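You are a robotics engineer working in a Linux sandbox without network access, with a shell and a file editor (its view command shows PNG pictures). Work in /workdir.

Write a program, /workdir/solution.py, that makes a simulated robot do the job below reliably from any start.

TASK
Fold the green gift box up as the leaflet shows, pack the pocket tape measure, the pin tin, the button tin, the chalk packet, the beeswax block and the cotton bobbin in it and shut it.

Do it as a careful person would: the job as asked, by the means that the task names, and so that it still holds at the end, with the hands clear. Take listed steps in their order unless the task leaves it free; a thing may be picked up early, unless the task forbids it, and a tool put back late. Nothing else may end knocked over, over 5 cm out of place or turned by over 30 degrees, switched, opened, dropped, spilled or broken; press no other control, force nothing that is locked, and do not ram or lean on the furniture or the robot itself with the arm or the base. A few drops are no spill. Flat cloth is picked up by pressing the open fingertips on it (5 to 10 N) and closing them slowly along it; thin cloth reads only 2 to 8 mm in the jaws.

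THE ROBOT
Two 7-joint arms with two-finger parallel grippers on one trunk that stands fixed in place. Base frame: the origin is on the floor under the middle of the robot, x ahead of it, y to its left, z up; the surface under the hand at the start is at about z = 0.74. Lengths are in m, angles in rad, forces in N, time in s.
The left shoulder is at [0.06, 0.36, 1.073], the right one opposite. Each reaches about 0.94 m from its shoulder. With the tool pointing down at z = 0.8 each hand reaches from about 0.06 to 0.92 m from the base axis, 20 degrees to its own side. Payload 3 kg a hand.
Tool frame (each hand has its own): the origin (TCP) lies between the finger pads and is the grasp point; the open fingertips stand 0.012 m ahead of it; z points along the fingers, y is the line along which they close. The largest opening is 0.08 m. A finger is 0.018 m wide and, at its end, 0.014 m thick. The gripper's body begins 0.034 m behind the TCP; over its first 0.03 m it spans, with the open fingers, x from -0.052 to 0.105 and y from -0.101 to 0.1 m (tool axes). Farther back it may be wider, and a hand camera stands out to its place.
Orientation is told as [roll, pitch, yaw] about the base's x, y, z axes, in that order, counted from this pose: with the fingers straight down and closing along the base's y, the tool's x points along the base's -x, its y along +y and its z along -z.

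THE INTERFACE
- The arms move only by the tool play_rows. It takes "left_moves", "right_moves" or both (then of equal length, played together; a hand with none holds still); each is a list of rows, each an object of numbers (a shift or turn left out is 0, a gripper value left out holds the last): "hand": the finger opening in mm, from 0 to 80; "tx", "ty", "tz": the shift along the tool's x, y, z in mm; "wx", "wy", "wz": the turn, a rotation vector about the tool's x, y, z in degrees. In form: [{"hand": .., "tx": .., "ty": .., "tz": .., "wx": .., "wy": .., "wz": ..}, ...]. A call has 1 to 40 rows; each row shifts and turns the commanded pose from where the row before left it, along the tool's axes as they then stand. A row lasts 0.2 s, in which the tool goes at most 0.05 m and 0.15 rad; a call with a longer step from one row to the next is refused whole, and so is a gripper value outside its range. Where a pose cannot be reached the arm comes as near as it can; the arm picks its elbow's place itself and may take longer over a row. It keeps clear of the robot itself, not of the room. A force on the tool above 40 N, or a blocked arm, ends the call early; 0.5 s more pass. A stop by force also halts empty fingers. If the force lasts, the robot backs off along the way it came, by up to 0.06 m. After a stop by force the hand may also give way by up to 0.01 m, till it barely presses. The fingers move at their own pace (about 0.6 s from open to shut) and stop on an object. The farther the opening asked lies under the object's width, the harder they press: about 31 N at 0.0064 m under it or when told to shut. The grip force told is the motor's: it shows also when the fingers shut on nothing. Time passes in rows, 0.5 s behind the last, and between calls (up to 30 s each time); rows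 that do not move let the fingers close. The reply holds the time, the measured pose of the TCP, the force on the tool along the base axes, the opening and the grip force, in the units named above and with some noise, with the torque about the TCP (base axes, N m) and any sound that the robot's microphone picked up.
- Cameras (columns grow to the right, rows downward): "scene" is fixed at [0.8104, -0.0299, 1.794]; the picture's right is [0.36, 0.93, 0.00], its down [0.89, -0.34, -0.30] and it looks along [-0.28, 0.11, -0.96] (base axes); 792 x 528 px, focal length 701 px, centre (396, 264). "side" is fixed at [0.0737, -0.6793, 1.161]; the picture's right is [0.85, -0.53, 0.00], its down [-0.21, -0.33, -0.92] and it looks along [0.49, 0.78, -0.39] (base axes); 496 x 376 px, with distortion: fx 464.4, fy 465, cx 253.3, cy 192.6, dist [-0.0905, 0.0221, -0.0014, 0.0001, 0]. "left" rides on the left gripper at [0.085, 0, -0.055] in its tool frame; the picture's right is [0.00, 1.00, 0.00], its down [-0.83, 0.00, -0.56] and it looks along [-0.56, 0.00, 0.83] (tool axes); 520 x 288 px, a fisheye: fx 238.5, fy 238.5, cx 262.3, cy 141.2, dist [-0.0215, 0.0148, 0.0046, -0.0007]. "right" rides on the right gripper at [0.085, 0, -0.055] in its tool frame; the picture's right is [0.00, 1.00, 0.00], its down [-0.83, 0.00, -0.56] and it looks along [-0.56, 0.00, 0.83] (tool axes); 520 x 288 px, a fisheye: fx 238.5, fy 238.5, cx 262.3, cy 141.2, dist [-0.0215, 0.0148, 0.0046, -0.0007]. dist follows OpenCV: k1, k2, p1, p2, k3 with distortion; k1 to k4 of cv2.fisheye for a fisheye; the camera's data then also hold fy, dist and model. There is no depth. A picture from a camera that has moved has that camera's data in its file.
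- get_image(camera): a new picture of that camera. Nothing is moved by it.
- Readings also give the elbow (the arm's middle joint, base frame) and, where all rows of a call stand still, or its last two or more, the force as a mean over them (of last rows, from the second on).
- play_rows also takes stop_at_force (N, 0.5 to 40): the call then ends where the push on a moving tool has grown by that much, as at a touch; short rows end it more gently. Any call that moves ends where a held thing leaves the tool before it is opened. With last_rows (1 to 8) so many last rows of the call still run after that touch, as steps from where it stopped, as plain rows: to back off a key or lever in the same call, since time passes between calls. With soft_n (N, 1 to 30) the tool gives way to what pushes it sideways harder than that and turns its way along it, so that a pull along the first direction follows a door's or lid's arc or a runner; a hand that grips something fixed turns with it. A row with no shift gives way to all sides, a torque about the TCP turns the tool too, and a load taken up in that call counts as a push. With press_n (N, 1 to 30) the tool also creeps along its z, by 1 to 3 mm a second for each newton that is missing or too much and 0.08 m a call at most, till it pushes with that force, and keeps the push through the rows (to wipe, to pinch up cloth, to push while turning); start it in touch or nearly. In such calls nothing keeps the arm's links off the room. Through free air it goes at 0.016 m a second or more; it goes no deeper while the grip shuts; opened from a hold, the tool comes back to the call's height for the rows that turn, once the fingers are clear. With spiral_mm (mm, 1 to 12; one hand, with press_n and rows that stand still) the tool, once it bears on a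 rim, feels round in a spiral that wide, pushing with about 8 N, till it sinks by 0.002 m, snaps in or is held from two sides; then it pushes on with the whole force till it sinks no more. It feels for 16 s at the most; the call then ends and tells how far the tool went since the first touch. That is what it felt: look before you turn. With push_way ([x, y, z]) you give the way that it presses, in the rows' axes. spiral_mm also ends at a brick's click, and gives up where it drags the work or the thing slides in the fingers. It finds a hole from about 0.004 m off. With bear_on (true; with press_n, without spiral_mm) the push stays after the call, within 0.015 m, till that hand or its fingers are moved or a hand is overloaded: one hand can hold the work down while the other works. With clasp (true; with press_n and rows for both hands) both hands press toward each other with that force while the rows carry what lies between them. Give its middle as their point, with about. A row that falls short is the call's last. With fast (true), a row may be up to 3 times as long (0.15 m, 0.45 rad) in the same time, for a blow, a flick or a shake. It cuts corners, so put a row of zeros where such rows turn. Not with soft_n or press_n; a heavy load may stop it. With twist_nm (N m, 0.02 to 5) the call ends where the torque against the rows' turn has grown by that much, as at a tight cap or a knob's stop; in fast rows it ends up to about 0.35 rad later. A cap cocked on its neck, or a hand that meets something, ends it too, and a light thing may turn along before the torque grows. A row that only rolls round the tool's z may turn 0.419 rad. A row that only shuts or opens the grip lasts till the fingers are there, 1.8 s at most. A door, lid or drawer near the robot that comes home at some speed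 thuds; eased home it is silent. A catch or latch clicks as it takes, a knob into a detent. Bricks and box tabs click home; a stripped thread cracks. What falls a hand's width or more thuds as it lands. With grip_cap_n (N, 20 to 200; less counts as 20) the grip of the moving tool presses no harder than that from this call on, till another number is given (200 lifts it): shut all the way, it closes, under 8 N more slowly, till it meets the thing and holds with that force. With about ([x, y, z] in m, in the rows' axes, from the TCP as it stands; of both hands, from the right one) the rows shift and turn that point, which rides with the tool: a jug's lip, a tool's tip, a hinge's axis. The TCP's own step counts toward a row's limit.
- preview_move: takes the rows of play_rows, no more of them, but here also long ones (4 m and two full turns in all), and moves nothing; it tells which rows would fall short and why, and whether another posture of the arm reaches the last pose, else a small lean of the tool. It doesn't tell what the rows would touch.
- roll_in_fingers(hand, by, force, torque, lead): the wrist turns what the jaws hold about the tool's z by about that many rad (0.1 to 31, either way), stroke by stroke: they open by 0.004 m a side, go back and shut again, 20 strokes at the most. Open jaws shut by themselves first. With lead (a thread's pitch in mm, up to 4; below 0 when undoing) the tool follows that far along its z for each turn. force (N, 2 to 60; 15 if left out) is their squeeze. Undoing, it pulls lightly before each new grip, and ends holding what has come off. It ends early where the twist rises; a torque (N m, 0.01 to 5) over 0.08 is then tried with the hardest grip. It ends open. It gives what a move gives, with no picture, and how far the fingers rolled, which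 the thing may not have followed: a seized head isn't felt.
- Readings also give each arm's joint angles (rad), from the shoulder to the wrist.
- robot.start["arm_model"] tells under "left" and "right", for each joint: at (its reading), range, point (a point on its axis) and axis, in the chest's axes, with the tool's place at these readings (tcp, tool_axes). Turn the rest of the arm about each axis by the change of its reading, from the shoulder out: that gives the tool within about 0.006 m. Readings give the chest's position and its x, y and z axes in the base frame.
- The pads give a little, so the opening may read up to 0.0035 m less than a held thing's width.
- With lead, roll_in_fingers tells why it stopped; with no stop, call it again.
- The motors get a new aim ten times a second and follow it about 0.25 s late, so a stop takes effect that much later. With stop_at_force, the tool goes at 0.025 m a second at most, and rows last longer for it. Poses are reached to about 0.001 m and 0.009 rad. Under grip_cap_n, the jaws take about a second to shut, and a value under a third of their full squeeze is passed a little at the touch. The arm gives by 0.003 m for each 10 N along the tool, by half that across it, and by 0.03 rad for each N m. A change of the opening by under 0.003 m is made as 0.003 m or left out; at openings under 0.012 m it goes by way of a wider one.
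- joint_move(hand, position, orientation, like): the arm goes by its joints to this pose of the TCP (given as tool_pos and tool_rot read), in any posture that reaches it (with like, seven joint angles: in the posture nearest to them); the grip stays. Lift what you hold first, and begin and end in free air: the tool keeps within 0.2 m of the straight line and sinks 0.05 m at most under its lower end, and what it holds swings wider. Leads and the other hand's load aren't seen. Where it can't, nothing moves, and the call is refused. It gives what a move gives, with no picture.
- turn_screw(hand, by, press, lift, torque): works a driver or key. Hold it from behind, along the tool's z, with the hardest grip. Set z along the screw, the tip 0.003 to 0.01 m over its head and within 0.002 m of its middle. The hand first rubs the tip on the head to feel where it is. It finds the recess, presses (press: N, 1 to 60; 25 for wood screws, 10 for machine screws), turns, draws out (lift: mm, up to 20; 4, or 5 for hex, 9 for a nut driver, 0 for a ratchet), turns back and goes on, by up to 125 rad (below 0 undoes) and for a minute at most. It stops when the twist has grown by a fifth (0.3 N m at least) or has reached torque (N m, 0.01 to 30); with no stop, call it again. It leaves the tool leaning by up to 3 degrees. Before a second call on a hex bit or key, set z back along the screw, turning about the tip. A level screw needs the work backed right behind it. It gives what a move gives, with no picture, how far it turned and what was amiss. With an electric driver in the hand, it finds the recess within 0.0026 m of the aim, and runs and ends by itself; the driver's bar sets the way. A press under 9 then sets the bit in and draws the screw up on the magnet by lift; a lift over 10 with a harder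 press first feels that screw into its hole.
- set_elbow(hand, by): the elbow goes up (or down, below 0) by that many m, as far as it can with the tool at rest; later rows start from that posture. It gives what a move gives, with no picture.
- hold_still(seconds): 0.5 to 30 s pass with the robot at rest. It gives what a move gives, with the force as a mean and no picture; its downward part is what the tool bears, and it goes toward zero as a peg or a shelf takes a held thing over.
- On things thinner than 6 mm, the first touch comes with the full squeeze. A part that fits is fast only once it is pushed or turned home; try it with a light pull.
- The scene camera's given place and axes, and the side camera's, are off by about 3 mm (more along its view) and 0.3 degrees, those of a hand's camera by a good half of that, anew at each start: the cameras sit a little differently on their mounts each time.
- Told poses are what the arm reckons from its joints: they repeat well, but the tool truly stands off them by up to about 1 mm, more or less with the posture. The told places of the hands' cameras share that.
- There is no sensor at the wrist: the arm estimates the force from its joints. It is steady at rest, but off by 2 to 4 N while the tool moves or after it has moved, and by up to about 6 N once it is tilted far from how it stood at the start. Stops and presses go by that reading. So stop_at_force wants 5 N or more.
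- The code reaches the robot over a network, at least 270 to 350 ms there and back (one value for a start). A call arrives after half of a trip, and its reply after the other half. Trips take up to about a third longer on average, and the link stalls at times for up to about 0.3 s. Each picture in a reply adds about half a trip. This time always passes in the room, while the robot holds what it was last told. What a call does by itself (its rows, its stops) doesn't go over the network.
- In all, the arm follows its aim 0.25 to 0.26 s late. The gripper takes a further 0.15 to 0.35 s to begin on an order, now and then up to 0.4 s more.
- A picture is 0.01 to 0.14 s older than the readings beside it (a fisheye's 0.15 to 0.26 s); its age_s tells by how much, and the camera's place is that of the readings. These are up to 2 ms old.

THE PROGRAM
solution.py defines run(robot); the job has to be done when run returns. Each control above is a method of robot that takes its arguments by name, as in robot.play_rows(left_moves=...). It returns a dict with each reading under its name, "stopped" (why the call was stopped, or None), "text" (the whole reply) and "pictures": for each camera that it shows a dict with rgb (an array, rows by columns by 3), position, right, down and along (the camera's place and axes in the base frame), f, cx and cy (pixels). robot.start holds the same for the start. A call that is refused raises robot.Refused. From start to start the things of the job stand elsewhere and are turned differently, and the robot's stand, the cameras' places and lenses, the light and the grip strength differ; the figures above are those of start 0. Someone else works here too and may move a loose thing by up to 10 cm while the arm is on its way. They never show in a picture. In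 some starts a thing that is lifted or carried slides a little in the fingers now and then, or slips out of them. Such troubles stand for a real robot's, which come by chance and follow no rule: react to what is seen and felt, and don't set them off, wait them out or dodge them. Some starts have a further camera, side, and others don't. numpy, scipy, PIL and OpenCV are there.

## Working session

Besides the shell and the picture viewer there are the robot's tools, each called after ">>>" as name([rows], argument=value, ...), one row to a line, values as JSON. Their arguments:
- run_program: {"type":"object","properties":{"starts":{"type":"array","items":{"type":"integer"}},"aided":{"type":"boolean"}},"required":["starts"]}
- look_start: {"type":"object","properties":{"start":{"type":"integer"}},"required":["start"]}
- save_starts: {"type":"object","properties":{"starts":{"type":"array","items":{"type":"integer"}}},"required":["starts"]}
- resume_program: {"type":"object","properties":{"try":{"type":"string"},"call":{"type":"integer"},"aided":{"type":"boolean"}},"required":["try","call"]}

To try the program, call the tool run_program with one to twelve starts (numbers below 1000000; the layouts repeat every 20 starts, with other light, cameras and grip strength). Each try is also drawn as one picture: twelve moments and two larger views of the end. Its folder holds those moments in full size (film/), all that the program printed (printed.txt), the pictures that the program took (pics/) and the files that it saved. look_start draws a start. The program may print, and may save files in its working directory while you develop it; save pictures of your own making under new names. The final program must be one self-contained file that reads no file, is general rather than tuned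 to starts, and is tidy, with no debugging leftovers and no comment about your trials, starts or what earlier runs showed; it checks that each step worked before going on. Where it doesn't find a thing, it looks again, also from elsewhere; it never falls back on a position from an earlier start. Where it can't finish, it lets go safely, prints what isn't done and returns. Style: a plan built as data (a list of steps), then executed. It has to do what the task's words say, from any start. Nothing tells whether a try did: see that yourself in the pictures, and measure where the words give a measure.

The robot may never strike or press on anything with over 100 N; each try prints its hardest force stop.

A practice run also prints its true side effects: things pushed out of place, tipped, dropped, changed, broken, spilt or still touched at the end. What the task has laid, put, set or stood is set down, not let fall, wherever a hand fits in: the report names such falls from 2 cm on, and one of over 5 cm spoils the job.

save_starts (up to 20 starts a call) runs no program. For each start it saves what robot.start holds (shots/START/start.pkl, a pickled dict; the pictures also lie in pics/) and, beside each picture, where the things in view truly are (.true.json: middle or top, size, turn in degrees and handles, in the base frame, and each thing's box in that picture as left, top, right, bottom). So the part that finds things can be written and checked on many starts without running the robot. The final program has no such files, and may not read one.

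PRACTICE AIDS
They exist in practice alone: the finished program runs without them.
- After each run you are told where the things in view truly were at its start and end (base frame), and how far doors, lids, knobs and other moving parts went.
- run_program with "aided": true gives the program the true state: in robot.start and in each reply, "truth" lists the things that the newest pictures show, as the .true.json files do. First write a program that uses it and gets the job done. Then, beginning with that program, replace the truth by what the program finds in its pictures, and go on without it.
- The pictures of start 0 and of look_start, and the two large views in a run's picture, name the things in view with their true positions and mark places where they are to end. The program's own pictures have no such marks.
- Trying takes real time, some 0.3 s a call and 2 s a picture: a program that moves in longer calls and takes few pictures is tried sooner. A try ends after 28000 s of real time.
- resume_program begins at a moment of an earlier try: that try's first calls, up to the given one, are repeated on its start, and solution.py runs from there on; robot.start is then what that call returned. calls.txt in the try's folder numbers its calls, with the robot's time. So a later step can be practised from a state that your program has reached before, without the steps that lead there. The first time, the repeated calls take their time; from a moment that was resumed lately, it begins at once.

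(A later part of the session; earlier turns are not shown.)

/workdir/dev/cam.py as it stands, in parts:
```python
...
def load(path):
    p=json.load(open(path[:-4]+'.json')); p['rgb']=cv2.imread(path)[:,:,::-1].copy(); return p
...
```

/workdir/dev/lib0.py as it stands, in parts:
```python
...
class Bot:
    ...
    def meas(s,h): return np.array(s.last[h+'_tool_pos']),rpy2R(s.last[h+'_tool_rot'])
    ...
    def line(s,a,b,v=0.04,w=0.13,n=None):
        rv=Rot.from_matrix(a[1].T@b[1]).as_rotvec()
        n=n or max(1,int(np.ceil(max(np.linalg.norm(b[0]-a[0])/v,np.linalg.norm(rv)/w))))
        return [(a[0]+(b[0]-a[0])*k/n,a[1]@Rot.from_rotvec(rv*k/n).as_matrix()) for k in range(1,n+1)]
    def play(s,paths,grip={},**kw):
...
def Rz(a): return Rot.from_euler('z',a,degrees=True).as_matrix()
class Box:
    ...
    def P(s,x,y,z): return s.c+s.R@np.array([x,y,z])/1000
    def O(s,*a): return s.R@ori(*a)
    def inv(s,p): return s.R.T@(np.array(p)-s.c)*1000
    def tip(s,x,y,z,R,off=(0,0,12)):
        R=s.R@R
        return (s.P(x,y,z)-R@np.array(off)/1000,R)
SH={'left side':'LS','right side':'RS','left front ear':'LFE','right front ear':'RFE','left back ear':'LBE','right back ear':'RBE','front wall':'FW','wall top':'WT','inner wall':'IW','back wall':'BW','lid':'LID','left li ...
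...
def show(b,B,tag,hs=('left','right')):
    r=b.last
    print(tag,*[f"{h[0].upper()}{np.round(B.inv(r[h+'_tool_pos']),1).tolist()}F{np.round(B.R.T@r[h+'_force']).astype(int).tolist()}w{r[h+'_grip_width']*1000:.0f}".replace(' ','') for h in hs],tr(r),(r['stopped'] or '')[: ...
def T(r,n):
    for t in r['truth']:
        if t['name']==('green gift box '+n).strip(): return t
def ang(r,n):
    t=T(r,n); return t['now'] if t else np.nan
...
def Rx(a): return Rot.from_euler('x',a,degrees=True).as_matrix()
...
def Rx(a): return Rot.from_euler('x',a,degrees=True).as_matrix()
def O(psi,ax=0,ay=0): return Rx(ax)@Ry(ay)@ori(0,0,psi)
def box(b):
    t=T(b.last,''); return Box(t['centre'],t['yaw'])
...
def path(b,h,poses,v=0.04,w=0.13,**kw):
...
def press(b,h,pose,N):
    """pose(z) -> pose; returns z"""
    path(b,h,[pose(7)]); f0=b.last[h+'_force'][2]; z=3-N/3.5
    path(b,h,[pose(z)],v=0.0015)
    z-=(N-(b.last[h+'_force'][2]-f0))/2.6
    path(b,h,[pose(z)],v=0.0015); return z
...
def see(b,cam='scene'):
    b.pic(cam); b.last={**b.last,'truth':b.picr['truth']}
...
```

```bash
cd /workdir; for r in 004 005 006 007 008; do echo "--- $r"; cut -c1-260 runs/${r}_start2/printed.txt | head -24; done
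```

```text
--- 004
holder L[-160.1, 0.1, 22.3]F[0.2, 0.7, -0.3]w0.0 R[6.2, -164.7, 117.8]F[1.2, 0.4, 1.0]w0.0 box[0.576, 0.108, 0.741]y1t0  right hand out of reach, approached as far as the arm can: row 2 (row 2: the arm would meet the other arm; short by 0.015 m and 0.0 rad)
pressed L[-160.1, 0.1, 22.2]F[0.3, 0.7, -0.3]w0.0 R[6.3, -164.9, 115.1]F[1.0, 0.8, 0.2]w0.0 box[0.576, 0.108, 0.741]y1t0  right hand out of reach, approached as far as the arm can: row 1 (row 1: the arm would meet the robot's body; short by 0.0 m and 0.0 rad)
time: 13.1
left_tool_pos: [0.4159, 0.1053, 0.7622]
left_tool_rot: [0.002, -0.001, 0.019]
left_force: [0.3, 0.7, -0.3]
left_wrist_torque: [0.09, 0.08, 0.14]
left_grip_width: 0.0
left_grasp_force: 23.0
left_joint angles: [0.454, 0.405, 0.117, 2.553, -0.255, 0.19, 0.829]
left_elbow: [0.235, 0.2639, 1.3309]
right_tool_pos: [0.5852, -0.0568, 0.8551]
right_tool_rot: [-0.002, 0.002, -2.286]
right_force: [1.0, 0.8, 0.2]
right_still pressing with: 15
right_wrist_torque: [0.02, 0.07, 0.0]
right_grip_width: 0.0
right_grasp_force: 20.8
right_joint angles: [1.676, 1.436, -1.47, 1.899, 1.477, 1.433, 2.073]
right_elbow: [0.1091, -0.039, 1.107]
right hand out of reach, approached as far as the arm can: row 1 (row 1: the arm would meet the robot's body; short by 0.0 m and 0.0 rad)
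right joints allow a turn about the tool's z of: [0.0, -5.76]
chest position: [0.0001, 0.0001, 1.0729]
chest axes: [[1.0, 0.0, 0.0], [0.0, 1.0, 0.0], [0.0, 0.0, 1.0]]
--- 005
holder L[-159.9, 40.0, 22.2]F[0.4, -0.6, 0.7]w0.0 R[54.1, -44.1, 19.9]F[0.0, 0.5, 2.3]w0.0 box[0.576, 0.109, 0.741]y1t0 
pressed L[-160.2, 40.1, 22.3]F[0.3, -0.5, 0.7]w0.0 R[56.1, -42.0, 17.8]F[-1.6, -2.7, 13.3]w0.0 box[0.578, 0.11, 0.741]y1t0 
table L[-160.4, 39.7, 12.3]F[-0.1, -0.7, 0.3]w0.0 R[56.2, -42.0, 17.7]F[-2.0, -2.8, 14.6]w0.0 box[0.578, 0.11, 0.741]y1t0 stopped in row 7 (left hand): the force on the tool changed by as much
near L[-152.8, 40.5, 12.8]F[0.1, 0.6, 0.0]w0.0 R[56.2, -41.9, 17.7]F[-2.3, -3.0, 14.6]w0.0 box[0.578, 0.11, 0.741]y1t0 
x-151 L[-150.4, 39.8, 12.9]F[0.4, 1.2, 1.7]w0.0 R[56.2, -41.9, 17.7]F[-2.2, -3.0, 14.6]w0.0 box[0.578, 0.11, 0.741]y1t0 
x-150 L[-149.5, 40.3, 12.4]F[0.1, 0.4, 0.1]w0.0 R[56.2, -41.9, 17.7]F[-2.5, -2.6, 15.3]w0.0 box[0.578, 0.11, 0.741]y1t0 
x-149 L[-148.9, 39.7, 12.6]F[-0.5, 0.2, 1.2]w0.0 R[56.2, -41.9, 17.7]F[-1.9, -2.6, 14.6]w0.0 box[0.578, 0.11, 0.741]y1t0 
x-148 L[-148.0, 40.0, 12.5]F[-0.4, -0.6, 0.2]w0.0 R[56.2, -41.9, 17.7]F[-1.7, -2.5, 14.5]w0.0 box[0.578, 0.11, 0.741]y1t0 
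a3 L[-148.4, 39.8, 14.5]F[0.1, -0.5, 0.0]w0.0 R[56.3, -41.9, 17.7]F[-1.9, -2.5, 14.8]w0.0 box[0.578, 0.11, 0.741]y1t0 
a6 L[-147.6, 39.6, 17.2]F[0.1, -0.5, 0.3]w0.0 R[56.3, -41.8, 17.7]F[-1.7, -2.4, 14.2]w0.0 box[0.578, 0.11, 0.741]y1t0 
a10 L[-147.7, 40.4, 20.6]F[0.1, -1.1, 0.7]w0.0 R[56.3, -41.8, 17.7]F[-1.6, -2.5, 14.4]w0.0 box[0.578, 0.11, 0.741]y1t0 
a15 L[-146.6, 40.6, 20.6]F[0.9, -0.7, 0.3]w0.0 R[56.3, -41.8, 17.7]F[-1.6, -2.5, 14.5]w0.0 box[0.578, 0.11, 0.741]y1t0 
a20 L[-145.1, 40.3, 23.9]F[-0.5, -0.3, 0.2]w0.0 R[56.3, -41.8, 17.7]F[-1.8, -2.5, 14.5]w0.0 box[0.578, 0.11, 0.741]y1t0 
a30 L[-141.8, 40.9, 29.1]F[0.0, 0.2, 1.0]w0.0 R[56.3, -41.7, 17.7]F[-1.4, -2.3, 14.3]w0.0 box[0.578, 0.111, 0.741]y1t0 
x-130 L[-130.0, 40.2, 32.2]F[-0.1, -1.0, 0.5]w0.0 R[56.4, -41.7, 17.7]F[-1.5, -2.3, 14.4]w0.0 box[0.578, 0.111, 0.741]y1t0 
x-120 L[-119.7, 40.3, 31.9]F[-0.8, 0.3, 1.3]w0.0 R[56.4, -41.7, 17.7]F[-1.5, -2.2, 14.6]w0.0 box[0.578, 0.111, 0.741]y1t0 
x-110 L[-110.2, 40.5, 31.5]F[-0.1, -0.2, 0.6]w0.0 R[56.4, -41.7, 17.7]F[-1.5, -1.8, 14.2]w0.0 box[0.578, 0.111, 0.741]y1t0 
x-100 L[-100.4, 40.4, 32.1]F[-0.3, -1.6, 0.6]w0.0 R[56.4, -41.7, 17.7]F[-1.7, -2.2, 14.4]w0.0 box[0.578, 0.111, 0.741]y1t0 
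released L[-160.0, 40.5, 32.2]F[0.7, -1.4, 1.1]w0.0 R[56.5, -41.6, 17.6]F[-2.0, -2.7, 14.3]w0.0 box[0.578, 0.111, 0.741]y1t0 
5s L[-159.9, 40.5, 32.1]F[0.7, -1.5, 1.2]w0.0 R[56.6, -41.5, 17.7]F[-2.0, -2.7, 14.5]w0.0 box[0.579, 0.111, 0.741]y1t0 
box[0.579, 0.111, 0.741]y1t0
--- 006
holder L[-160.0, 40.1, 22.2]F[0.6, -0.3, 0.5]w0.0 R[55.2, -44.0, 23.9]F[1.1, 0.4, 0.7]w0.0 box[0.576, 0.108, 0.741]y1t0 
pressed L[-160.1, 40.1, 22.3]F[0.4, -0.1, 0.4]w0.0 R[54.9, -43.7, 18.5]F[-2.4, -1.0, 6.9]w0.0 box[0.577, 0.108, 0.741]y1t0 
table L[-159.8, 39.9, 12.3]F[-0.1, -0.5, 0.4]w0.0 R[54.9, -43.8, 19.3]F[-0.3, -0.2, 1.2]w0.0 box[0.577, 0.108, 0.741]y1t0 stopped in row 7 (left hand): the force on the tool changed by as much
near L[-153.1, 40.2, 12.4]F[0.2, -0.0, 0.1]w0.0 R[54.9, -43.8, 19.3]F[0.3, -0.1, 1.1]w0.0 box[0.577, 0.108, 0.741]y1t0 
x-151 L[-150.6, 40.2, 12.8]F[-0.4, 0.7, -0.3]w0.0 R[54.9, -43.8, 19.2]F[0.3, 0.2, 1.4]w0.0 box[0.577, 0.108, 0.741]y1t0 
x-150 L[-149.9, 39.8, 12.6]F[-0.2, 0.3, 1.0]w0.0 R[54.9, -43.8, 19.3]F[0.1, 0.2, 1.5]w0.0 box[0.577, 0.108, 0.741]y1t0 
x-149 L[-149.3, 40.1, 12.7]F[-1.9, 0.3, 1.7]w0.0 R[55.1, -43.8, 19.3]F[0.7, 0.1, 1.4]w0.0 box[0.577, 0.108, 0.741]y0t0 
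x-148 L[-148.9, 39.7, 12.7]F[-2.2, 1.4, 1.8]w0.0 R[55.3, -44.0, 19.3]F[1.5, -0.1, 1.2]w0.0 box[0.577, 0.108, 0.741]y0t0 
x-147 L[-147.8, 40.2, 12.7]F[-3.1, 0.9, 1.0]w0.0 R[55.4, -44.1, 19.3]F[2.4, -0.6, 1.1]w0.0 box[0.578, 0.109, 0.741]y0t0 
x-146 L[-146.5, 40.2, 12.7]F[-3.5, -0.2, 1.3]w0.0 R[55.3, -44.0, 19.4]F[2.8, -0.4, 0.9]w0.0 box[0.579, 0.109, 0.741]y0t0 
x-145 L[-146.5, 40.2, 12.7]F[-3.3, -0.4, 1.0]w0.0 R[55.3, -44.0, 19.3]F[2.8, -0.5, 0.9]w0.0 box[0.579, 0.109, 0.741]y0t0 
a3 L[-145.8, 40.2, 14.1]F[-2.6, -0.4, 0.6]w0.0 R[55.2, -43.9, 19.3]F[2.8, -0.3, 0.9]w0.0 box[0.58, 0.109, 0.742]y0t0 LS=1 
a6 L[-144.2, 39.9, 17.2]F[0.2, -0.1, 0.2]w0.0 R[54.9, -43.8, 19.3]F[1.5, -0.4, 1.1]w0.0 box[0.58, 0.11, 0.741]y-1t0 LS=1 
a10 L[-144.4, 39.6, 20.1]F[0.7, 0.3, 0.4]w0.0 R[54.8, -43.8, 19.2]F[1.4, -0.3, 1.2]w0.0 box[0.58, 0.11, 0.741]y-1t0 LS=1 
a15 L[-143.7, 40.2, 19.9]F[0.1, -0.1, 0.6]w0.0 R[54.8, -43.8, 19.2]F[1.3, -0.3, 1.0]w0.0 box[0.58, 0.11, 0.741]y-1t0 LS=1 
a20 L[-142.7, 39.9, 22.8]F[-0.0, -0.4, 0.4]w0.0 R[54.8, -43.8, 19.2]F[1.1, -0.1, 1.2]w0.0 box[0.58, 0.11, 0.741]y-1t0 LS=1 
a30 L[-138.9, 40.5, 27.9]F[-0.0, -1.0, 0.1]w0.0 R[54.7, -43.8, 19.2]F[0.7, -0.0, 1.1]w0.0 box[0.58, 0.11, 0.741]y-1t0 LS=1 
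x-130 L[-130.4, 39.8, 31.3]F[-0.0, -0.7, 0.4]w0.0 R[54.7, -43.8, 19.2]F[0.5, -0.4, 1.3]w0.0 box[0.58, 0.11, 0.741]y-1t0 LS=1 
x-120 L[-120.1, 39.7, 31.6]F[0.3, -0.1, 0.8]w0.0 R[54.7, -43.8, 19.2]F[0.2, -0.2, 1.3]w0.0 box[0.58, 0.11, 0.741]y-1t0 LS=1 
x-110 L[-110.8, 40.2, 31.6]F[-0.8, -0.4, 0.7]w0.0 R[54.7, -43.8, 19.2]F[0.5, -0.1, 1.1]w0.0 box[0.58, 0.11, 0.741]y-1t0 LS=1 
x-100 L[-100.7, 39.8, 31.6]F[0.0, 0.1, 0.3]w0.0 R[54.7, -43.8, 19.2]F[0.3, -0.3, 1.2]w0.0 box[0.58, 0.11, 0.741]y-1t0 LS=1 
released L[-160.9, 40.0, 31.9]F[1.0, 0.3, 0.2]w0.0 R[54.7, -43.8, 19.2]F[0.4, 0.1, 0.9]w0.0 box[0.58, 0.11, 0.741]y-1t0 LS=1 
5s L[-160.7, 39.9, 31.9]F[1.1, 0.3, 0.2]w0.0 R[54.8, -43.8, 19.2]F[0.2, -0.0, 1.0]w0.0 box[0.58, 0.11, 0.741]y-1t0 LS=1 
box[0.58, 0.11, 0.741]y-1t0 LS=1
--- 007
holder L[-160.3,20.1,22.4]F[0,-1,0]w0 R[54.6,-14.2,24.5]F[1,0,1]w0 box[576, 108, 741]y1t0 
pressed L[-160.5,20.2,22.5]F[0,-1,0]w0 R[55.1,-13.9,17.3]F[-6,-3,17]w0 box[577, 109, 741]y1t0 
table L[-160.3,19.6,12.5]F[0,0,0]w0 R[55.5,-14.0,19.0]F[-1,1,3]w0 box[577, 109, 741]y1t0 stopped in row 7 (left hand): the force on the tool changed by as much
near L[-152.6,19.9,12.5]F[0,-1,0]w0 R[55.5,-14.0,18.8]F[-2,1,4]w0 box[577, 109, 741]y1t0 
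x-151 L[-150.5,20.3,12.5]F[1,-1,0]w0 R[55.5,-14.0,18.8]F[-1,0,4]w0 box[577, 109, 741]y1t0 
x-150 L[-150.1,19.7,12.7]F[0,-1,0]w0 R[55.5,-14.0,18.8]F[-1,1,3]w0 box[577, 109, 741]y1t0 
x-149 L[-149.1,20.1,12.6]F[-1,-1,1]w0 R[55.6,-14.0,18.9]F[-1,1,3]w0 box[577, 109, 741]y1t0 
x-148 L[-148.3,20.4,12.5]F[-3,-1,1]w0 R[56.2,-13.7,19.0]F[0,1,3]w0 box[578, 109, 741]y1t0 
x-147 L[-147.4,20.8,12.4]F[-3,-1,0]w0 R[56.6,-13.8,19.1]F[2,1,3]w0 box[579, 109, 741]y0t0 
x-146 L[-146.7,20.7,12.7]F[-2,0,0]w0 R[57.3,-14.2,19.1]F[3,0,3]w0 box[580, 109, 741]y0t0 
x-145 L[-145.9,20.3,12.4]F[-5,0,2]w0 R[57.5,-14.3,19.1]F[4,1,2]w0 box[580, 109, 741]y0t0 
a3 L[-145.9,21.2,13.9]F[-4,0,0]w0 R[57.6,-14.2,19.0]F[4,1,2]w0 box[580, 109, 742]y0t0 LS=2 
a6 L[-144.5,20.3,17.0]F[1,0,1]w0 R[57.1,-14.2,18.9]F[2,0,3]w0 box[580, 109, 741]y0t0 LS=1 
a10 L[-144.4,20.4,19.7]F[0,0,1]w0 R[57.0,-14.2,18.9]F[2,0,3]w0 box[580, 109, 741]y0t0 LS=1 
a15 L[-143.5,19.7,19.7]F[0,0,0]w0 R[57.0,-14.2,18.9]F[2,0,3]w0 box[580, 109, 741]y0t0 LS=1 
a20 L[-142.0,20.5,22.2]F[0,0,0]w0 R[56.9,-14.2,18.9]F[2,0,3]w0 box[580, 109, 741]y0t0 LS=1 
a30 L[-138.8,20.4,27.9]F[0,0,1]w0 R[56.9,-14.2,18.9]F[1,0,3]w0 box[580, 109, 741]y0t0 LS=1 
x-130 L[-129.6,20.4,31.4]F[0,-1,1]w0 R[56.9,-14.2,18.9]F[1,0,3]w0 box[580, 109, 741]y0t0 LS=1 
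x-120 L[-120.0,20.2,31.4]F[-1,-1,1]w0 R[56.8,-14.2,18.9]F[1,0,3]w0 box[580, 109, 741]y0t0 LS=1 
x-110 L[-110.1,19.8,31.5]F[0,0,1]w0 R[56.8,-14.2,18.9]F[1,0,3]w0 box[580, 109, 741]y0t0 LS=1 
x-100 L[-100.8,20.4,31.6]F[0,0,0]w0 R[56.8,-14.2,18.9]F[1,0,3]w0 box[580, 109, 741]y0t0 LS=1 
released L[-160.5,20.1,31.8]F[0,0,1]w0 R[56.8,-14.2,18.9]F[2,0,2]w0 box[580, 109, 741]y0t0 LS=1 
5s L[-160.6,20.0,31.8]F[0,0,1]w0 R[56.5,-14.0,18.9]F[1,0,3]w0 box[580, 109, 741]y0t0 LS=1 
box[580, 109, 741]y0t0 LS=1
--- 008
table L[-160.4,19.9,12.7]F[0,-1,0]w2 R[-8.6,-495.7,259.8]F[1,1,-1]w80 box[576, 108, 741]y1t0 stopped in row 7 (left hand): the force on the tool passed its limit a
pressed L[-160.8,19.9,12.7]F[0,0,0]w0 R[57.5,-11.4,16.8]F[-4,-9,23]w0 box[579, 111, 741]y1t0 
near L[-154.5,20.1,12.9]F[0,0,1]w0 R[57.5,-11.4,16.8]F[-4,-9,23]w0 box[579, 111, 741]y1t0 
x-150 L[-150.7,19.6,13.0]F[0,0,0]w0 R[57.6,-11.3,16.8]F[-4,-9,23]w0 box[579, 111, 741]y1t0 
x-149 L[-149.6,19.9,13.0]F[1,1,0]w0 R[57.6,-11.3,16.8]F[-4,-9,23]w0 box[579, 111, 741]y1t0 
x-148 L[-148.8,20.0,13.1]F[1,0,0]w0 R[57.6,-11.2,16.8]F[-4,-9,23]w0 box[579, 111, 741]y1t0 
x-147 L[-147.9,20.3,12.7]F[1,0,1]w0 R[57.6,-11.2,16.8]F[-4,-9,23]w0 box[579, 111, 741]y1t0 
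x-146 L[-147.7,20.5,12.6]F[-2,-1,1]w0 R[57.7,-11.1,16.8]F[-4,-8,22]w0 box[579, 112, 741]y1t0 
x-145 L[-147.4,20.7,12.6]F[-5,0,2]w0 R[57.9,-11.0,16.8]F[-3,-8,22]w0 box[579, 112, 741]y1t0 
x-144 L[-146.7,20.6,12.4]F[-6,1,2]w0 R[58.3,-10.3,16.8]F[-3,-8,23]w0 box[580, 112, 741]y1t0 
x-143 L[-146.4,20.7,12.4]F[-7,1,2]w0 R[58.5,-10.2,16.8]F[-2,-8,23]w0 box[580, 112, 741]y1t0 
x-142 L[-145.4,21.2,12.7]F[-8,0,3]w0 R[59.4,-10.2,16.8]F[2,-5,22]w0 box[581, 113, 741]y1t0 
x-141 L[-145.4,21.2,12.7]F[-9,2,3]w0 R[59.4,-10.1,16.8]F[0,-6,23]w0 box[581, 113, 741]y1t0 
x-140 L[-145.0,21.2,12.7]F[-12,2,4]w0 R[59.7,-10.1,16.8]F[2,-6,23]w0 box[581, 113, 741]y1t0 
a1 L[-144.8,21.3,12.7]F[-12,1,2]w0 box[582, 113, 741]y1t0 
a2 L[-144.7,21.2,13.5]F[-10,-1,1]w0 box[582, 113, 741]y1t0 LS=1 
a3 L[-144.6,21.4,13.5]F[-10,-1,1]w0 box[582, 113, 741]y0t0 LS=1 
a4 L[-144.5,21.4,14.0]F[-11,2,0]w0 box[582, 113, 741]y0t0 LS=2 
a6 L[-144.4,21.5,15.7]F[-11,3,0]w0 box[582, 113, 741]y1t0 LS=3 
a10 L[-139.9,19.4,20.0]F[0,0,0]w0 box[582, 113, 741]y1t0 LS=1 
a15 L[-139.6,20.2,20.4]F[1,-1,0]w0 box[582, 113, 741]y1t0 LS=1 
a20 L[-138.2,20.1,22.7]F[1,-1,0]w0 box[582, 113, 741]y1t0 LS=1 
a30 L[-135.2,20.4,26.8]F[0,-1,0]w0 box[582, 113, 741]y1t0 LS=1 
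x-130 L[-130.8,19.6,32.5]F[0,-1,0]w0 box[582, 113, 741]y1t0 LS=1 
```

```bash
cd /workdir; for r in 009 010 011 012; do echo "--- $r"; cut -c1-330 runs/${r}_start2/printed.txt | head -14; done; python - <<'E'
import json
t=json.load(open('shots/2/pics/000_scene.true.json'))
for x in (t if isinstance(t,list) else t.get('things',t))[:4]: print(x)
E
```

```text
--- 009
z0 0.3999999999999666
pressed L[-160.4,19.7,12.6]F[1,0,1]w0 R[67.3,-11.6,17.0]F[-3,-8,20]w0 box[579, 111, 741]y1t0 
(5, 0, 0, 1, 0.1) e-139.0 x5 x2.3 z2.9 F-6,-9.6 a2.7 | x6.3 z8.3 F3,-9.7 a1.2 | x7.5 z12.4 F2,-9.5 a1.2
(8, 0, 0, 3, 0.3) e-136.9 x4 x0.8 z3.2 F-9,-1.7 a4.0 | x2.1 z6.5 F-11,-2.4 a7.6 | x8.9 z12.3 F-0,-1.3 a-0.0
(8, 3, 0, 1, 0.1) e-134.9 x3 x0.8 z3.9 F-8,-1.2 a3.4 | x1.2 z7.2 F-7,-1.1 a7.3 | x6.7 z12.6 F0,0.2 a0.4
(8, 0, 45, 1, 0.1) e-134.9 x5 x1.6 z3.3 F-10,-0.7 a3.4 | x3.0 z7.5 F-8,-1.9 a8.1 | x3.7 z11.1 F-10,-2.7 a12.2
x-130 L[-129.9,19.5,26.8]F[0,-1,0]w0 box[584, 113, 741]y0t0 
x-120 L[-120.4,19.9,26.1]F[0,0,1]w0 box[584, 113, 741]y0t0 
x-110 L[-109.6,20.2,26.2]F[0,-1,1]w0 box[584, 113, 741]y0t0 
x-100 L[-100.3,19.7,26.7]F[-1,0,1]w0 box[584, 113, 741]y0t0 
x-93 L[-98.7,20.0,26.7]F[0,0,0]w0 box[584, 113, 741]y0t0  left hand out of reach, approached as far as the arm can: row 2 (row 2: the arm would meet the other arm; short by 0.004 m and 0.0 rad)
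released L[-166.0,20.0,26.5]F[0,0,0]w0 box[584, 113, 741]y0t0 
5s L[-165.8,20.0,26.5]F[0,0,0]w0 R[71.1,-9.6,16.7]F[5,-3,22]w0 box[584, 113, 741]y0t0 
--- 010
table L[-150.3,399.8,12.4]F[-1,-1,10]w0 box[576, 108, 741]y1t0 
drag L[-149.7,382.5,12.3]F[-2,6,8]w0 box[576, 108, 741]y1t0 
card L[-0.2,50.1,15.1]F[-6,1,15]w0 box[577, 108, 741]y1t0 
drag L[1.0,56.7,15.1]F[-1,-6,13]w0 box[578, 114, 741]y0t0 
drag L[1.7,51.7,15.3]F[-3,5,17]w0 box[579, 110, 741]y1t0 
press L[-112.6,0.3,13.8]F[-2,2,15]w66 box[579, 109, 741]y1t0 
w63 g0.1 L[-111.6,0.0,13.6]F[0,2,15]w62 box[578, 109, 741]y1t0 
w60 g7.2 L[-111.4,-0.1,13.7]F[-1,3,15]w62 box[578, 109, 741]y1t0 
w57 g8.7 L[-112.3,-0.2,13.7]F[-4,2,17]w60 box[578, 109, 741]y1t0 
ro3 g9.1 [0.16, -0.29, 0.0] L[-111.2,-0.2,15.9]F[-3,2,13]w60 box[578, 109, 741]y1t0 LS=5 
ro6 g8.0 [0.35, -0.5, 0.18] L[-110.5,-0.1,18.0]F[-3,1,12]w60 box[578, 109, 741]y1t0 LS=9 
ro10 g0.1 [0.27, -0.14, 0.2] L[-109.6,-0.1,20.0]F[-2,2,12]w53 box[579, 109, 741]y1t0 
ro15 g0.0 [0.15, -0.28, 0.1] L[-107.7,-0.5,23.6]F[-3,1,12]w53 box[579, 109, 741]y1t0 
ro20 g0.1 [0.06, -0.34, 0.07] L[-104.7,-0.5,26.1]F[0,0,12]w49 box[579, 109, 741]y1t0 
--- 011
plain 0.0(w71.8 g0 N24) 0.0(w68.3 g0 N23) 0.0(w67.3 g6 N24) -0.0(w64.3 g3 N22) 0.0(w63.1 g8 N22) 0.1(w60.3 g9 N24) 0.1(w58.7 g13 N24)
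r0: 0.8(w55.9 g5 N18) c 0.9(w55.6 g14 N17) r2: 2.9(w52.0 g3 N17) c 2.9(w51.9 g11 N16) r4: 5.2(w51.7 g11 N17) r6: 7.3(w51.7 g11 N16) r8: 9.5(w51.7 g11 N16) r10: 11.8(w51.6 g11 N15) r13: 15.8(w51.3 g10 N15) r16: 19.4(w51.0 g8 N17) c 3.5(w44.2 g0 N14) r20: 3.5(w44.2 g0 N15)
rest L[-105.4,9.0,68.8]F[0,0,0]w55 box[584, 107, 741]y1t0 LS=4 
--- 012
0.0(w57.4 g0 N25) -0.0(w53.6 g4 N24) -0.0(w53.4 g12 N24) r3: 4.3(w53.2 g11 N21) r8: 9.6(w53.1 g10 N18) r13: 15.8(w52.6 g10 N17) r17: 20.9(w52.2 g8 N18) r20: 25.3(w51.7 g7 N17) up 7.0(w49.3 g0 N1) rest 7.0(w80.0 g0 N1)
rest L[-109.9,0.1,60.3]F[0,0,1]w80 box[580, 107, 742]y1t0 LS=7 
7.0(w79.5 g0 N23) 6.7(w75.1 g5 N21) 6.7(w75.0 g11 N22) d 39.18988840282618
a32 r14 w72: 9.1(w75.1 g0 N0) 

end L[-102.7,-0.8,15.2]F[0,-1,0]w75 box[596, 110, 742]y3t0 LS=9 stopped in row 3 (left hand): the force on the tool passed its limit a
rest L[-98.3,0.5,87.4]F[0,0,1]w80 box[598, 110, 742]y3t0 LS=9 
rest L[-98.0,0.4,87.2]F[0,0,0]w80 box[598, 110, 742]y3t0 LS=9 
{'name': 'green gift box', 'centre': [0.576, 0.108, 0.741], 'size': [0.183, 0.163, 0.003], 'yaw': 1.0, 'tilt': 0, 'foot_top_z': [0.74, 0.743], 'box': [307, 176, 425, 281]}
{'name': 'pocket tape measure', 'centre': [0.693, -0.276, 0.749], 'size': [0.05, 0.05, 0.018], 'yaw': 45.0, 'tilt': 0, 'foot_top_z': [0.74, 0.758], 'box': [510, 340, 538, 363]}
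{'name': 'green gift box inside', 'top': [0.576, 0.11, 0.743], 'size': [0.156, 0.126], 'yaw': 1.0}
{'name': 'pin tin', 'centre': [0.445, -0.156, 0.748], 'size': [0.056, 0.038, 0.017], 'yaw': 139.0, 'tilt': 0, 'foot_top_z': [0.74, 0.757], 'box': [360, 358, 393, 383]}
```

```bash
cd /workdir; cat > dev/e18.py <<'E'
def clampf(b,B,h,X,Y,w=40,N=25,lean=18):
    s=1 if h=='left' else -1; R=O(-90*s,-lean*s)
    pose=lambda z:B.tip(X,Y,z,R,(9,0,12))
    path(b,h,[(*pose(120),w)]); press(b,h,pose,N)
def trial(b,B,F,psi,yaw,lean,top=13,unyaw=True,Y=-35):
    h='right'; nm='left side'
    e=B.inv(T(b.last,nm)['pivot'])[0]-50
    hx,hy=(14,9) if psi==90 else (9,14)
    R0=O(psi)
    def pose(x,z,yw,ln):
        off=R0.T@np.array([hx,hy if yaw else 0,0])+[0,0,12]
        return B.tip(e+x,Y,z,Rx(ln)@Rz(-yw)@R0,off)
    path(b,h,[(*pose(-8,30,yaw,0),0),pose(-4,4,yaw,0)]); f0=B.R.T@b.last[h+'_force']
    path(b,h,[pose(-3,-0.5,yaw,0)],v=0.0015)
    def st():
        p,R=b.meas(h); off=R0.T@np.array([hx,hy if yaw else 0,0])+[0,0,12]
        return B.inv(p+R@off/1000)-[e,0,0],B.R.T@b.last[h+'_force']-f0
    x=0.
    while x<12:
        x+=1.5; path(b,h,[pose(x,-0.3,yaw,0)],v=0.001)
        if st()[1][0]<-F+1.5: break
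    def log():
        p,f=st(); return f"[x{p[0]:.1f} z{p[2]:.1f} e{ang(b.last,nm)*50/57.3:.1f} F{-f[0]:.0f},{f[2]:.0f}]"
    o=[log()]
    def at(z):
        ln=np.interp(z,[1,7],[0,lean]); yw=np.interp(z,[7,9],[yaw,0 if unyaw else yaw])
        return pose(x+z*z/100,z,yw,ln)
    cur=0; H=50*np.sin(np.radians(top))
    for z in (2,4,7,9,H):
        path(b,h,[at(k) for k in np.linspace(cur,z,int((z-cur)*2)+1)[1:]]); cur=z; o.append(log())
        if ang(b.last,nm)<z*0.3: break
    path(b,h,[pose(-6,cur,0 if unyaw else yaw,lean),pose(-8,30,0,lean)],v=0.005)
    print((F,psi,yaw,lean),x,*o)
def run(robot):
    b=Bot(robot); B=box(b)
    path(b,'right',[(B.P(-150,-150,200),O(90))])
    clampf(b,B,'left',55,65); show(b,B,'clamp',['left'])
    for a in [(7,90,0,0),(11,90,0,0),(7,90,0,22),(11,90,0,22),(7,90,12,22),(11,90,12,22)]: trial(b,B,*a)
    trial(b,B,7,90,40,0,unyaw=False); trial(b,B,11,90,40,0,unyaw=False)
    for a in [(7,0,0,0),(7,0,0,20),(7,0,12,20)]: trial(b,B,*a)
    show(b,B,'end')
E
cat dev/lib0.py dev/e18.py > solution.py
```

```text
(no output)
```

>>> run_program(starts=[11], aided=true)

```text
start 11: the program crashed; ended at 12 s after 5 calls; force stops 0; side effects: gift box is still touched; picture: runs/024_start11/film.png
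truly, at the start (base frame, m): green gift box middle [0.501, 0.095, 0.741], turned 2.0 degrees; pocket tape measure middle [0.587, -0.342, 0.749], turned -22.0 degrees; green gift box inside top [0.501, 0.097, 0.743], turned 2.0 degrees; pin tin middle [0.53, -0.19, 0.748], turned 149.0 degrees; button tin middle [0.464, -0.265, 0.749], turned -102.0 degrees; chalk packet middle [0.452, -0.161, 0.748], turned 87.0 degrees; beeswax block middle [0.666, -0.098, 0.749], turned 93.0 degrees; cotton bobbin middle [0.708, -0.276, 0.749], turned 39.0 degrees; green gift box right back ear middle [0.614, 0.205, 0.741], turned to 0.0 degrees (shut 90.0, open 0.0); green gift box right side middle [0.618, 0.099, 0.741], turned to 0.0 degrees (shut 90.0, open 0.0); green gift box back wall middle [0.497, 0.202, 0.741], turned to -0.0 degrees (shut 90.0, open 0.0); green gift box right lid wing middle [0.6, 0.31, 0.741], turned to 0.0 degrees (shut 90.0, open 0.0); green gift box right front ear middle [0.621, -0.008, 0.741], turned to -0.0 degrees (shut 90.0, open 0.0); green gift box lid middle [0.494, 0.304, 0.741], turned to 0.0 degrees (shut 90.0, open 0.0); green gift box front wall middle [0.504, -0.011, 0.741], turned to -0.0 degrees (shut 90.0, open 0.0); green gift box wall top middle [0.505, -0.04, 0.741], turned to -0.0 degrees (shut 90.0, open 0.0)
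truly, at the end (base frame, m): green gift box middle [0.501, 0.095, 0.741], turned 2.0 degrees; pocket tape measure middle [0.587, -0.342, 0.749], turned -22.0 degrees; green gift box inside top [0.501, 0.097, 0.743], turned 2.0 degrees; pin tin middle [0.53, -0.19, 0.748], turned 149.0 degrees; button tin middle [0.464, -0.265, 0.749], turned -102.0 degrees; chalk packet middle [0.452, -0.161, 0.748], turned 87.0 degrees; beeswax block middle [0.666, -0.098, 0.749], turned 93.0 degrees; cotton bobbin middle [0.708, -0.276, 0.749], turned 39.0 degrees; green gift box back wall middle [0.498, 0.202, 0.741], turned to 0.0 degrees (shut 90.0, open 0.0); green gift box right back ear middle [0.614, 0.205, 0.741], turned to 0.0 degrees (shut 90.0, open 0.0); green gift box right side middle [0.618, 0.099, 0.741], turned to 0.0 degrees (shut 90.0, open 0.0); green gift box lid middle [0.494, 0.303, 0.742], turned to -0.0 degrees (shut 90.0, open 0.0); green gift box right lid wing middle [0.601, 0.31, 0.742], turned to 0.0 degrees (shut 90.0, open 0.0); green gift box front wall middle [0.505, -0.011, 0.742], turned to -0.0 degrees (shut 90.0, open 0.0); green gift box left back ear middle [0.381, 0.198, 0.741], turned to 0.0 degrees (shut 90.0, open 0.0); green gift box right front ear middle [0.621, -0.008, 0.742], turned to -0.0 degrees (shut 90.0, open 0.0)
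truly, parts that move: green gift box right back ear turns from 90 (shut) to 0 (open) degrees: 0 at the start, 0 to 0 on the way, 0 at the end; green gift box right side turns from 90 (shut) to 0 (open) degrees: 0 at the start, 0 to 0 on the way, 0 at the end; green gift box back wall turns from 90 (shut) to 0 (open) degrees: -0 at the start, -0 to -0 on the way, 0 at the end; green gift box right lid wing turns from 90 (shut) to 0 (open) degrees: 0 at the start, 0 to 0 on the way, 0 at the end; green gift box right front ear turns from 90 (shut) to 0 (open) degrees: -0 at the start, -0 to -0 on the way, -0 at the end; green gift box lid turns from 90 (shut) to 0 (open) degrees: 0 at the start, 0 to 0 on the way, -0 at the end; green gift box front wall turns from 90 (shut) to 0 (open) degrees: -0 at the start, -0 to -0 on the way, -0 at the end; green gift box wall top turns from 90 (shut) to 0 (open) degrees: -0 at the start, -0 to -0 on the way, -0 at the end
clamp L[55.3,60.4,16.8]F[-5,1,21]w40 box[501, 95, 741]y2t0 
Traceback (most recent call last):
  File "solution.py", line 160, in run
    for a in [(7,90,0,0),(11,90,0,0),(7,90,0,22),(11,90,0,22),(7,90,12,22),(11,90,12,22)]: trial(b,B,*a)
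                                                                                           ~~~~~^^^^^^^^
  File "solution.py", line 129, in trial
    e=B.inv(T(b.last,nm)['pivot'])[0]-50
            ~~~~~~~~~~~~^^^^^^^^^
TypeError: 'NoneType' object is not subscriptable
```

```bash
cd /workdir; cat >> dev/lib0.py <<'E'

def park(b):
    b.play({'left':b.line(b.cmd['left'],(np.array([0.42,0.50,1.0]),O(-90))),'right':b.line(b.cmd['right'],(np.array([0.42,-0.42,1.0]),O(90)))}); see(b)
    print([SH.get(t['name'][15:],'') for t in b.last['truth']])
E
sed -i "s/b=Bot(robot); B=box(b)/b=Bot(robot); park(b); B=box(b)/" dev/e18.py; cat dev/lib0.py dev/e18.py > solution.py
```

```text
(no output)
```

>>> run_program(starts=[11], aided=true)

```text
start 11: the program crashed; ended at 16 s after 7 calls; force stops 0; side effects: gift box is still touched; picture: runs/025_start11/film.png
truly, at the start (base frame, m): green gift box middle [0.501, 0.095, 0.741], turned 2.0 degrees; pocket tape measure middle [0.587, -0.342, 0.749], turned -22.0 degrees; green gift box inside top [0.501, 0.097, 0.743], turned 2.0 degrees; pin tin middle [0.53, -0.19, 0.748], turned 149.0 degrees; button tin middle [0.464, -0.265, 0.749], turned -102.0 degrees; chalk packet middle [0.452, -0.161, 0.748], turned 87.0 degrees; beeswax block middle [0.666, -0.098, 0.749], turned 93.0 degrees; cotton bobbin middle [0.708, -0.276, 0.749], turned 39.0 degrees; green gift box right back ear middle [0.614, 0.205, 0.741], turned to 0.0 degrees (shut 90.0, open 0.0); green gift box right side middle [0.618, 0.099, 0.741], turned to 0.0 degrees (shut 90.0, open 0.0); green gift box back wall middle [0.497, 0.202, 0.741], turned to -0.0 degrees (shut 90.0, open 0.0); green gift box right lid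 wing middle [0.6, 0.31, 0.741], turned to 0.0 degrees (shut 90.0, open 0.0); green gift box right front ear middle [0.621, -0.008, 0.741], turned to -0.0 degrees (shut 90.0, open 0.0); green gift box lid middle [0.494, 0.304, 0.741], turned to 0.0 degrees (shut 90.0, open 0.0); green gift box front wall middle [0.504, -0.011, 0.741], turned to -0.0 degrees (shut 90.0, open 0.0); green gift box wall top middle [0.505, -0.04, 0.741], turned to -0.0 degrees (shut 90.0, open 0.0)
truly, at the end (base frame, m): green gift box middle [0.501, 0.095, 0.741], turned 2.0 degrees; pocket tape measure middle [0.587, -0.342, 0.749], turned -22.0 degrees; green gift box inside top [0.501, 0.097, 0.743], turned 2.0 degrees; pin tin middle [0.53, -0.19, 0.748], turned 149.0 degrees; button tin middle [0.464, -0.265, 0.749], turned -102.0 degrees; chalk packet middle [0.452, -0.161, 0.748], turned 87.0 degrees; beeswax block middle [0.666, -0.098, 0.749], turned 93.0 degrees; cotton bobbin middle [0.708, -0.276, 0.749], turned 39.0 degrees; green gift box back wall middle [0.498, 0.202, 0.741], turned to 0.0 degrees (shut 90.0, open 0.0); green gift box right back ear middle [0.614, 0.205, 0.741], turned to 0.0 degrees (shut 90.0, open 0.0); green gift box right side middle [0.618, 0.099, 0.741], turned to 0.0 degrees (shut 90.0, open 0.0); green gift box lid middle [0.494, 0.303, 0.742], turned to -0.0 degrees (shut 90.0, open 0.0); green gift box right lid wing middle [0.601, 0.31, 0.742], turned to 0.0 degrees (shut 90.0, open 0.0); green gift box front wall middle [0.505, -0.011, 0.742], turned to -0.0 degrees (shut 90.0, open 0.0); green gift box left back ear middle [0.381, 0.198, 0.741], turned to 0.0 degrees (shut 90.0, open 0.0); green gift box right front ear middle [0.621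, -0.008, 0.742], turned to -0.0 degrees (shut 90.0, open 0.0)
truly, parts that move: green gift box right back ear turns from 90 (shut) to 0 (open) degrees: 0 at the start, 0 to 0 on the way, 0 at the end; green gift box right side turns from 90 (shut) to 0 (open) degrees: 0 at the start, 0 to 0 on the way, 0 at the end; green gift box back wall turns from 90 (shut) to 0 (open) degrees: -0 at the start, -0 to -0 on the way, 0 at the end; green gift box right lid wing turns from 90 (shut) to 0 (open) degrees: 0 at the start, 0 to 0 on the way, 0 at the end; green gift box right front ear turns from 90 (shut) to 0 (open) degrees: -0 at the start, -0 to -0 on the way, -0 at the end; green gift box lid turns from 90 (shut) to 0 (open) degrees: 0 at the start, 0 to 0 on the way, -0 at the end; green gift box front wall turns from 90 (shut) to 0 (open) degrees: -0 at the start, -0 to -0 on the way, -0 at the end; green gift box wall top turns from 90 (shut) to 0 (open) degrees: -0 at the start, -0 to -0 on the way, -0 at the end
['', '', '', '', '', '', '', '', 'FL', 'LW', 'LID', 'RW', 'LBE', 'BW', 'RBE', 'IW']
clamp L[54.9,60.4,16.8]F[-8,2,23]w40 box[501, 95, 741]y2t0 
Traceback (most recent call last):
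  File "solution.py", line 164, in run
    for a in [(7,90,0,0),(11,90,0,0),(7,90,0,22),(11,90,0,22),(7,90,12,22),(11,90,12,22)]: trial(b,B,*a)
                                                                                           ~~~~~^^^^^^^^
  File "solution.py", line 133, in trial
    e=B.inv(T(b.last,nm)['pivot'])[0]-50
            ~~~~~~~~~~~~^^^^^^^^^
TypeError: 'NoneType' object is not subscriptable
```

```bash
cd /workdir; cat >> dev/lib0.py <<'E'
def need(b,*names,cams=('right','left','scene','side')):
    for c in cams:
        if all(T(b.last,n) for n in names): return
        see(b,c)
    print('missing',[n for n in names if not T(b.last,n)])
E
python - <<'E'
s=open('/workdir/dev/e18.py').read()
s=s.replace("park(b); ","").replace("show(b,B,'clamp',['left'])","path(b,'right',[(B.P(-150,-35,60),O(90))]); need(b,'','left side'); show(b,B,'clamp',['left'])")
open('/workdir/dev/e18.py','w').write(s)
E
cat dev/lib0.py dev/e18.py > solution.py
```

```text
(no output)
```

>>> run_program(starts=[11], aided=true)

```text
start 11: the program ran to its end; ended at 195 s after 115 calls; force stops 0; side effects: gift box is still touched; picture: runs/026_start11/film.png
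truly, at the start (base frame, m): green gift box middle [0.501, 0.095, 0.741], turned 2.0 degrees; pocket tape measure middle [0.587, -0.342, 0.749], turned -22.0 degrees; green gift box inside top [0.501, 0.097, 0.743], turned 2.0 degrees; pin tin middle [0.53, -0.19, 0.748], turned 149.0 degrees; button tin middle [0.464, -0.265, 0.749], turned -102.0 degrees; chalk packet middle [0.452, -0.161, 0.748], turned 87.0 degrees; beeswax block middle [0.666, -0.098, 0.749], turned 93.0 degrees; cotton bobbin middle [0.708, -0.276, 0.749], turned 39.0 degrees; green gift box right back ear middle [0.614, 0.205, 0.741], turned to 0.0 degrees (shut 90.0, open 0.0); green gift box right side middle [0.618, 0.099, 0.741], turned to 0.0 degrees (shut 90.0, open 0.0); green gift box back wall middle [0.497, 0.202, 0.741], turned to -0.0 degrees (shut 90.0, open 0.0); green gift box right lid wing middle [0.6, 0.31, 0.741], turned to 0.0 degrees (shut 90.0, open 0.0); green gift box right front ear middle [0.621, -0.008, 0.741], turned to -0.0 degrees (shut 90.0, open 0.0); green gift box lid middle [0.494, 0.304, 0.741], turned to 0.0 degrees (shut 90.0, open 0.0); green gift box front wall middle [0.504, -0.011, 0.741], turned to -0.0 degrees (shut 90.0, open 0.0); green gift box wall top middle [0.505, -0.04, 0.741], turned to -0.0 degrees (shut 90.0, open 0.0)
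truly, at the end (base frame, m): green gift box middle [0.509, 0.093, 0.741], turned 6.0 degrees; pocket tape measure middle [0.587, -0.342, 0.749], turned -22.0 degrees; green gift box inside top [0.509, 0.095, 0.743], turned 6.0 degrees; pin tin middle [0.53, -0.19, 0.748], turned 149.0 degrees; button tin middle [0.464, -0.265, 0.749], turned -102.0 degrees; chalk packet middle [0.452, -0.161, 0.748], turned 87.0 degrees; beeswax block middle [0.666, -0.098, 0.749], turned 93.0 degrees; cotton bobbin middle [0.708, -0.276, 0.749], turned 39.0 degrees; green gift box left side middle [0.393, 0.082, 0.742], turned to 0.5 degrees (shut 90.0, open 0.0); green gift box back wall middle [0.499, 0.199, 0.741], turned to 0.0 degrees (shut 90.0, open 0.0); green gift box right back ear middle [0.615, 0.21, 0.742], turned to 0.0 degrees (shut 90.0, open 0.0); green gift box right side middle [0.625, 0.104, 0.742], turned to 0.0 degrees (shut 90.0, open 0.0); green gift box left front ear middle [0.404, -0.025, 0.742], turned to -0.0 degrees (shut 90.0, open 0.0); green gift box left back ear middle [0.383, 0.188, 0.742], turned to 0.0 degrees (shut 90.0, open 0.0); green gift box lid middle [0.489, 0.3, 0.742], turned to -0.0 degrees (shut 90.0, open 0.0); green gift box right lid wing middle [0.595, 0.314, 0.742], turned to 0.0 degrees (shut 90.0, open 0.0)
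truly, parts that move: green gift box right back ear turns from 90 (shut) to 0 (open) degrees: 0 at the start, 0 to 0 on the way, 0 at the end; green gift box right side turns from 90 (shut) to 0 (open) degrees: 0 at the start, 0 to 0 on the way, 0 at the end; green gift box back wall turns from 90 (shut) to 0 (open) degrees: -0 at the start, -0 to -0 on the way, 0 at the end; green gift box right lid wing turns from 90 (shut) to 0 (open) degrees: 0 at the start, 0 to 0 on the way, 0 at the end; green gift box right front ear turns from 90 (shut) to 0 (open) degrees: -0 at the start, -0 to -0 on the way, -0 at the end; green gift box lid turns from 90 (shut) to 0 (open) degrees: 0 at the start, 0 to 0 on the way, -0 at the end; green gift box front wall turns from 90 (shut) to 0 (open) degrees: -0 at the start, -0 to -0 on the way, -0 at the end; green gift box wall top turns from 90 (shut) to 0 (open) degrees: -0 at the start, -0 to -0 on the way, -0 at the end
clamp L[55.5,60.4,16.8]F[-6,-1,22]w40 box[501, 95, 741]y2t0 
(7, 90, 0, 0) 4.5 [x1.6 z0.4 e0.0 F8,6] [x2.0 z0.7 e0.2 F4,1]
(11, 90, 0, 0) 6.0 [x1.4 z0.2 e0.7 F11,5] [x2.7 z0.2 e0.7 F8,1] [x2.9 z2.2 e2.4 F4,-1] [x3.9 z4.6 e5.0 F5,-1] [x4.3 z6.2 e6.6 F5,-2] [x4.8 z8.3 e8.6 F5,-4]
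(7, 90, 0, 22) 4.5 [x1.6 z0.5 e-0.0 F8,4] [x2.0 z1.0 e0.6 F6,-2] [x2.6 z2.2 e2.3 F4,-1] [x3.3 z5.4 e5.8 F4,-3] [x3.6 z6.8 e7.2 F4,-3] [x3.9 z9.4 e9.1 F3,-5]
(11, 90, 0, 22) 6.0 [x1.2 z0.3 e0.1 F13,5] [x2.2 z0.7 e0.7 F10,-0] [x2.7 z2.4 e3.1 F8,-2] [x3.6 z5.1 e6.4 F6,-4] [x3.9 z6.7 e8.1 F6,-4] [x4.3 z8.7 e10.2 F6,-3]
(7, 90, 12, 22) 4.5 [x2.2 z0.3 e-0.0 F6,5] [x2.3 z1.4 e1.0 F3,-1] [x2.2 z3.5 e2.8 F5,0] [x2.8 z6.7 e5.0 F6,-1] [x2.6 z7.2 e5.1 F4,-5] [x2.9 z8.9 e6.7 F5,-4]
(11, 90, 12, 22) 7.5 [x2.7 z0.3 e0.7 F10,3] [x3.4 z1.3 e1.6 F10,2] [x3.4 z3.4 e3.6 F11,2] [x4.2 z6.6 e6.4 F8,1] [x4.0 z7.1 e6.5 F8,-1] [x4.5 z8.6 e8.0 F8,-4]
(7, 90, 40, 0) 4.5 [x2.4 z0.3 e-0.0 F7,3] [x2.4 z0.7 e0.4 F5,-1]
(11, 90, 40, 0) 6.0 [x2.4 z0.4 e0.6 F11,6] [x2.7 z0.4 e0.7 F7,0] [x3.1 z1.9 e2.4 F7,-2] [x3.9 z4.6 e4.8 F7,-2] [x4.1 z6.5 e7.0 F6,-1] [x4.4 z8.3 e8.7 F5,-3]
(7, 0, 0, 0) 3.0 [x0.6 z0.4 e-0.0 F7,3] [x0.9 z0.7 e0.3 F5,-1]
(7, 0, 0, 20) 4.5 [x1.3 z0.2 e0.0 F7,2] [x1.5 z1.0 e1.3 F4,1] [x1.9 z2.8 e4.1 F5,-0] [x3.0 z5.5 e1.1 F4,-2]
(7, 0, 12, 20) 4.5 [x2.0 z0.4 e1.1 F6,2] [x2.1 z1.6 e2.4 F4,0] [x2.4 z4.6 e4.6 F6,5] [x3.3 z9.3 e0.4 F6,8]
end L[58.3,60.0,16.9]F[3,-1,18]w39 R[-150.9,-50.0,35.1]F[-1,0,-2]w0 box[509, 93, 741]y6t0
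```

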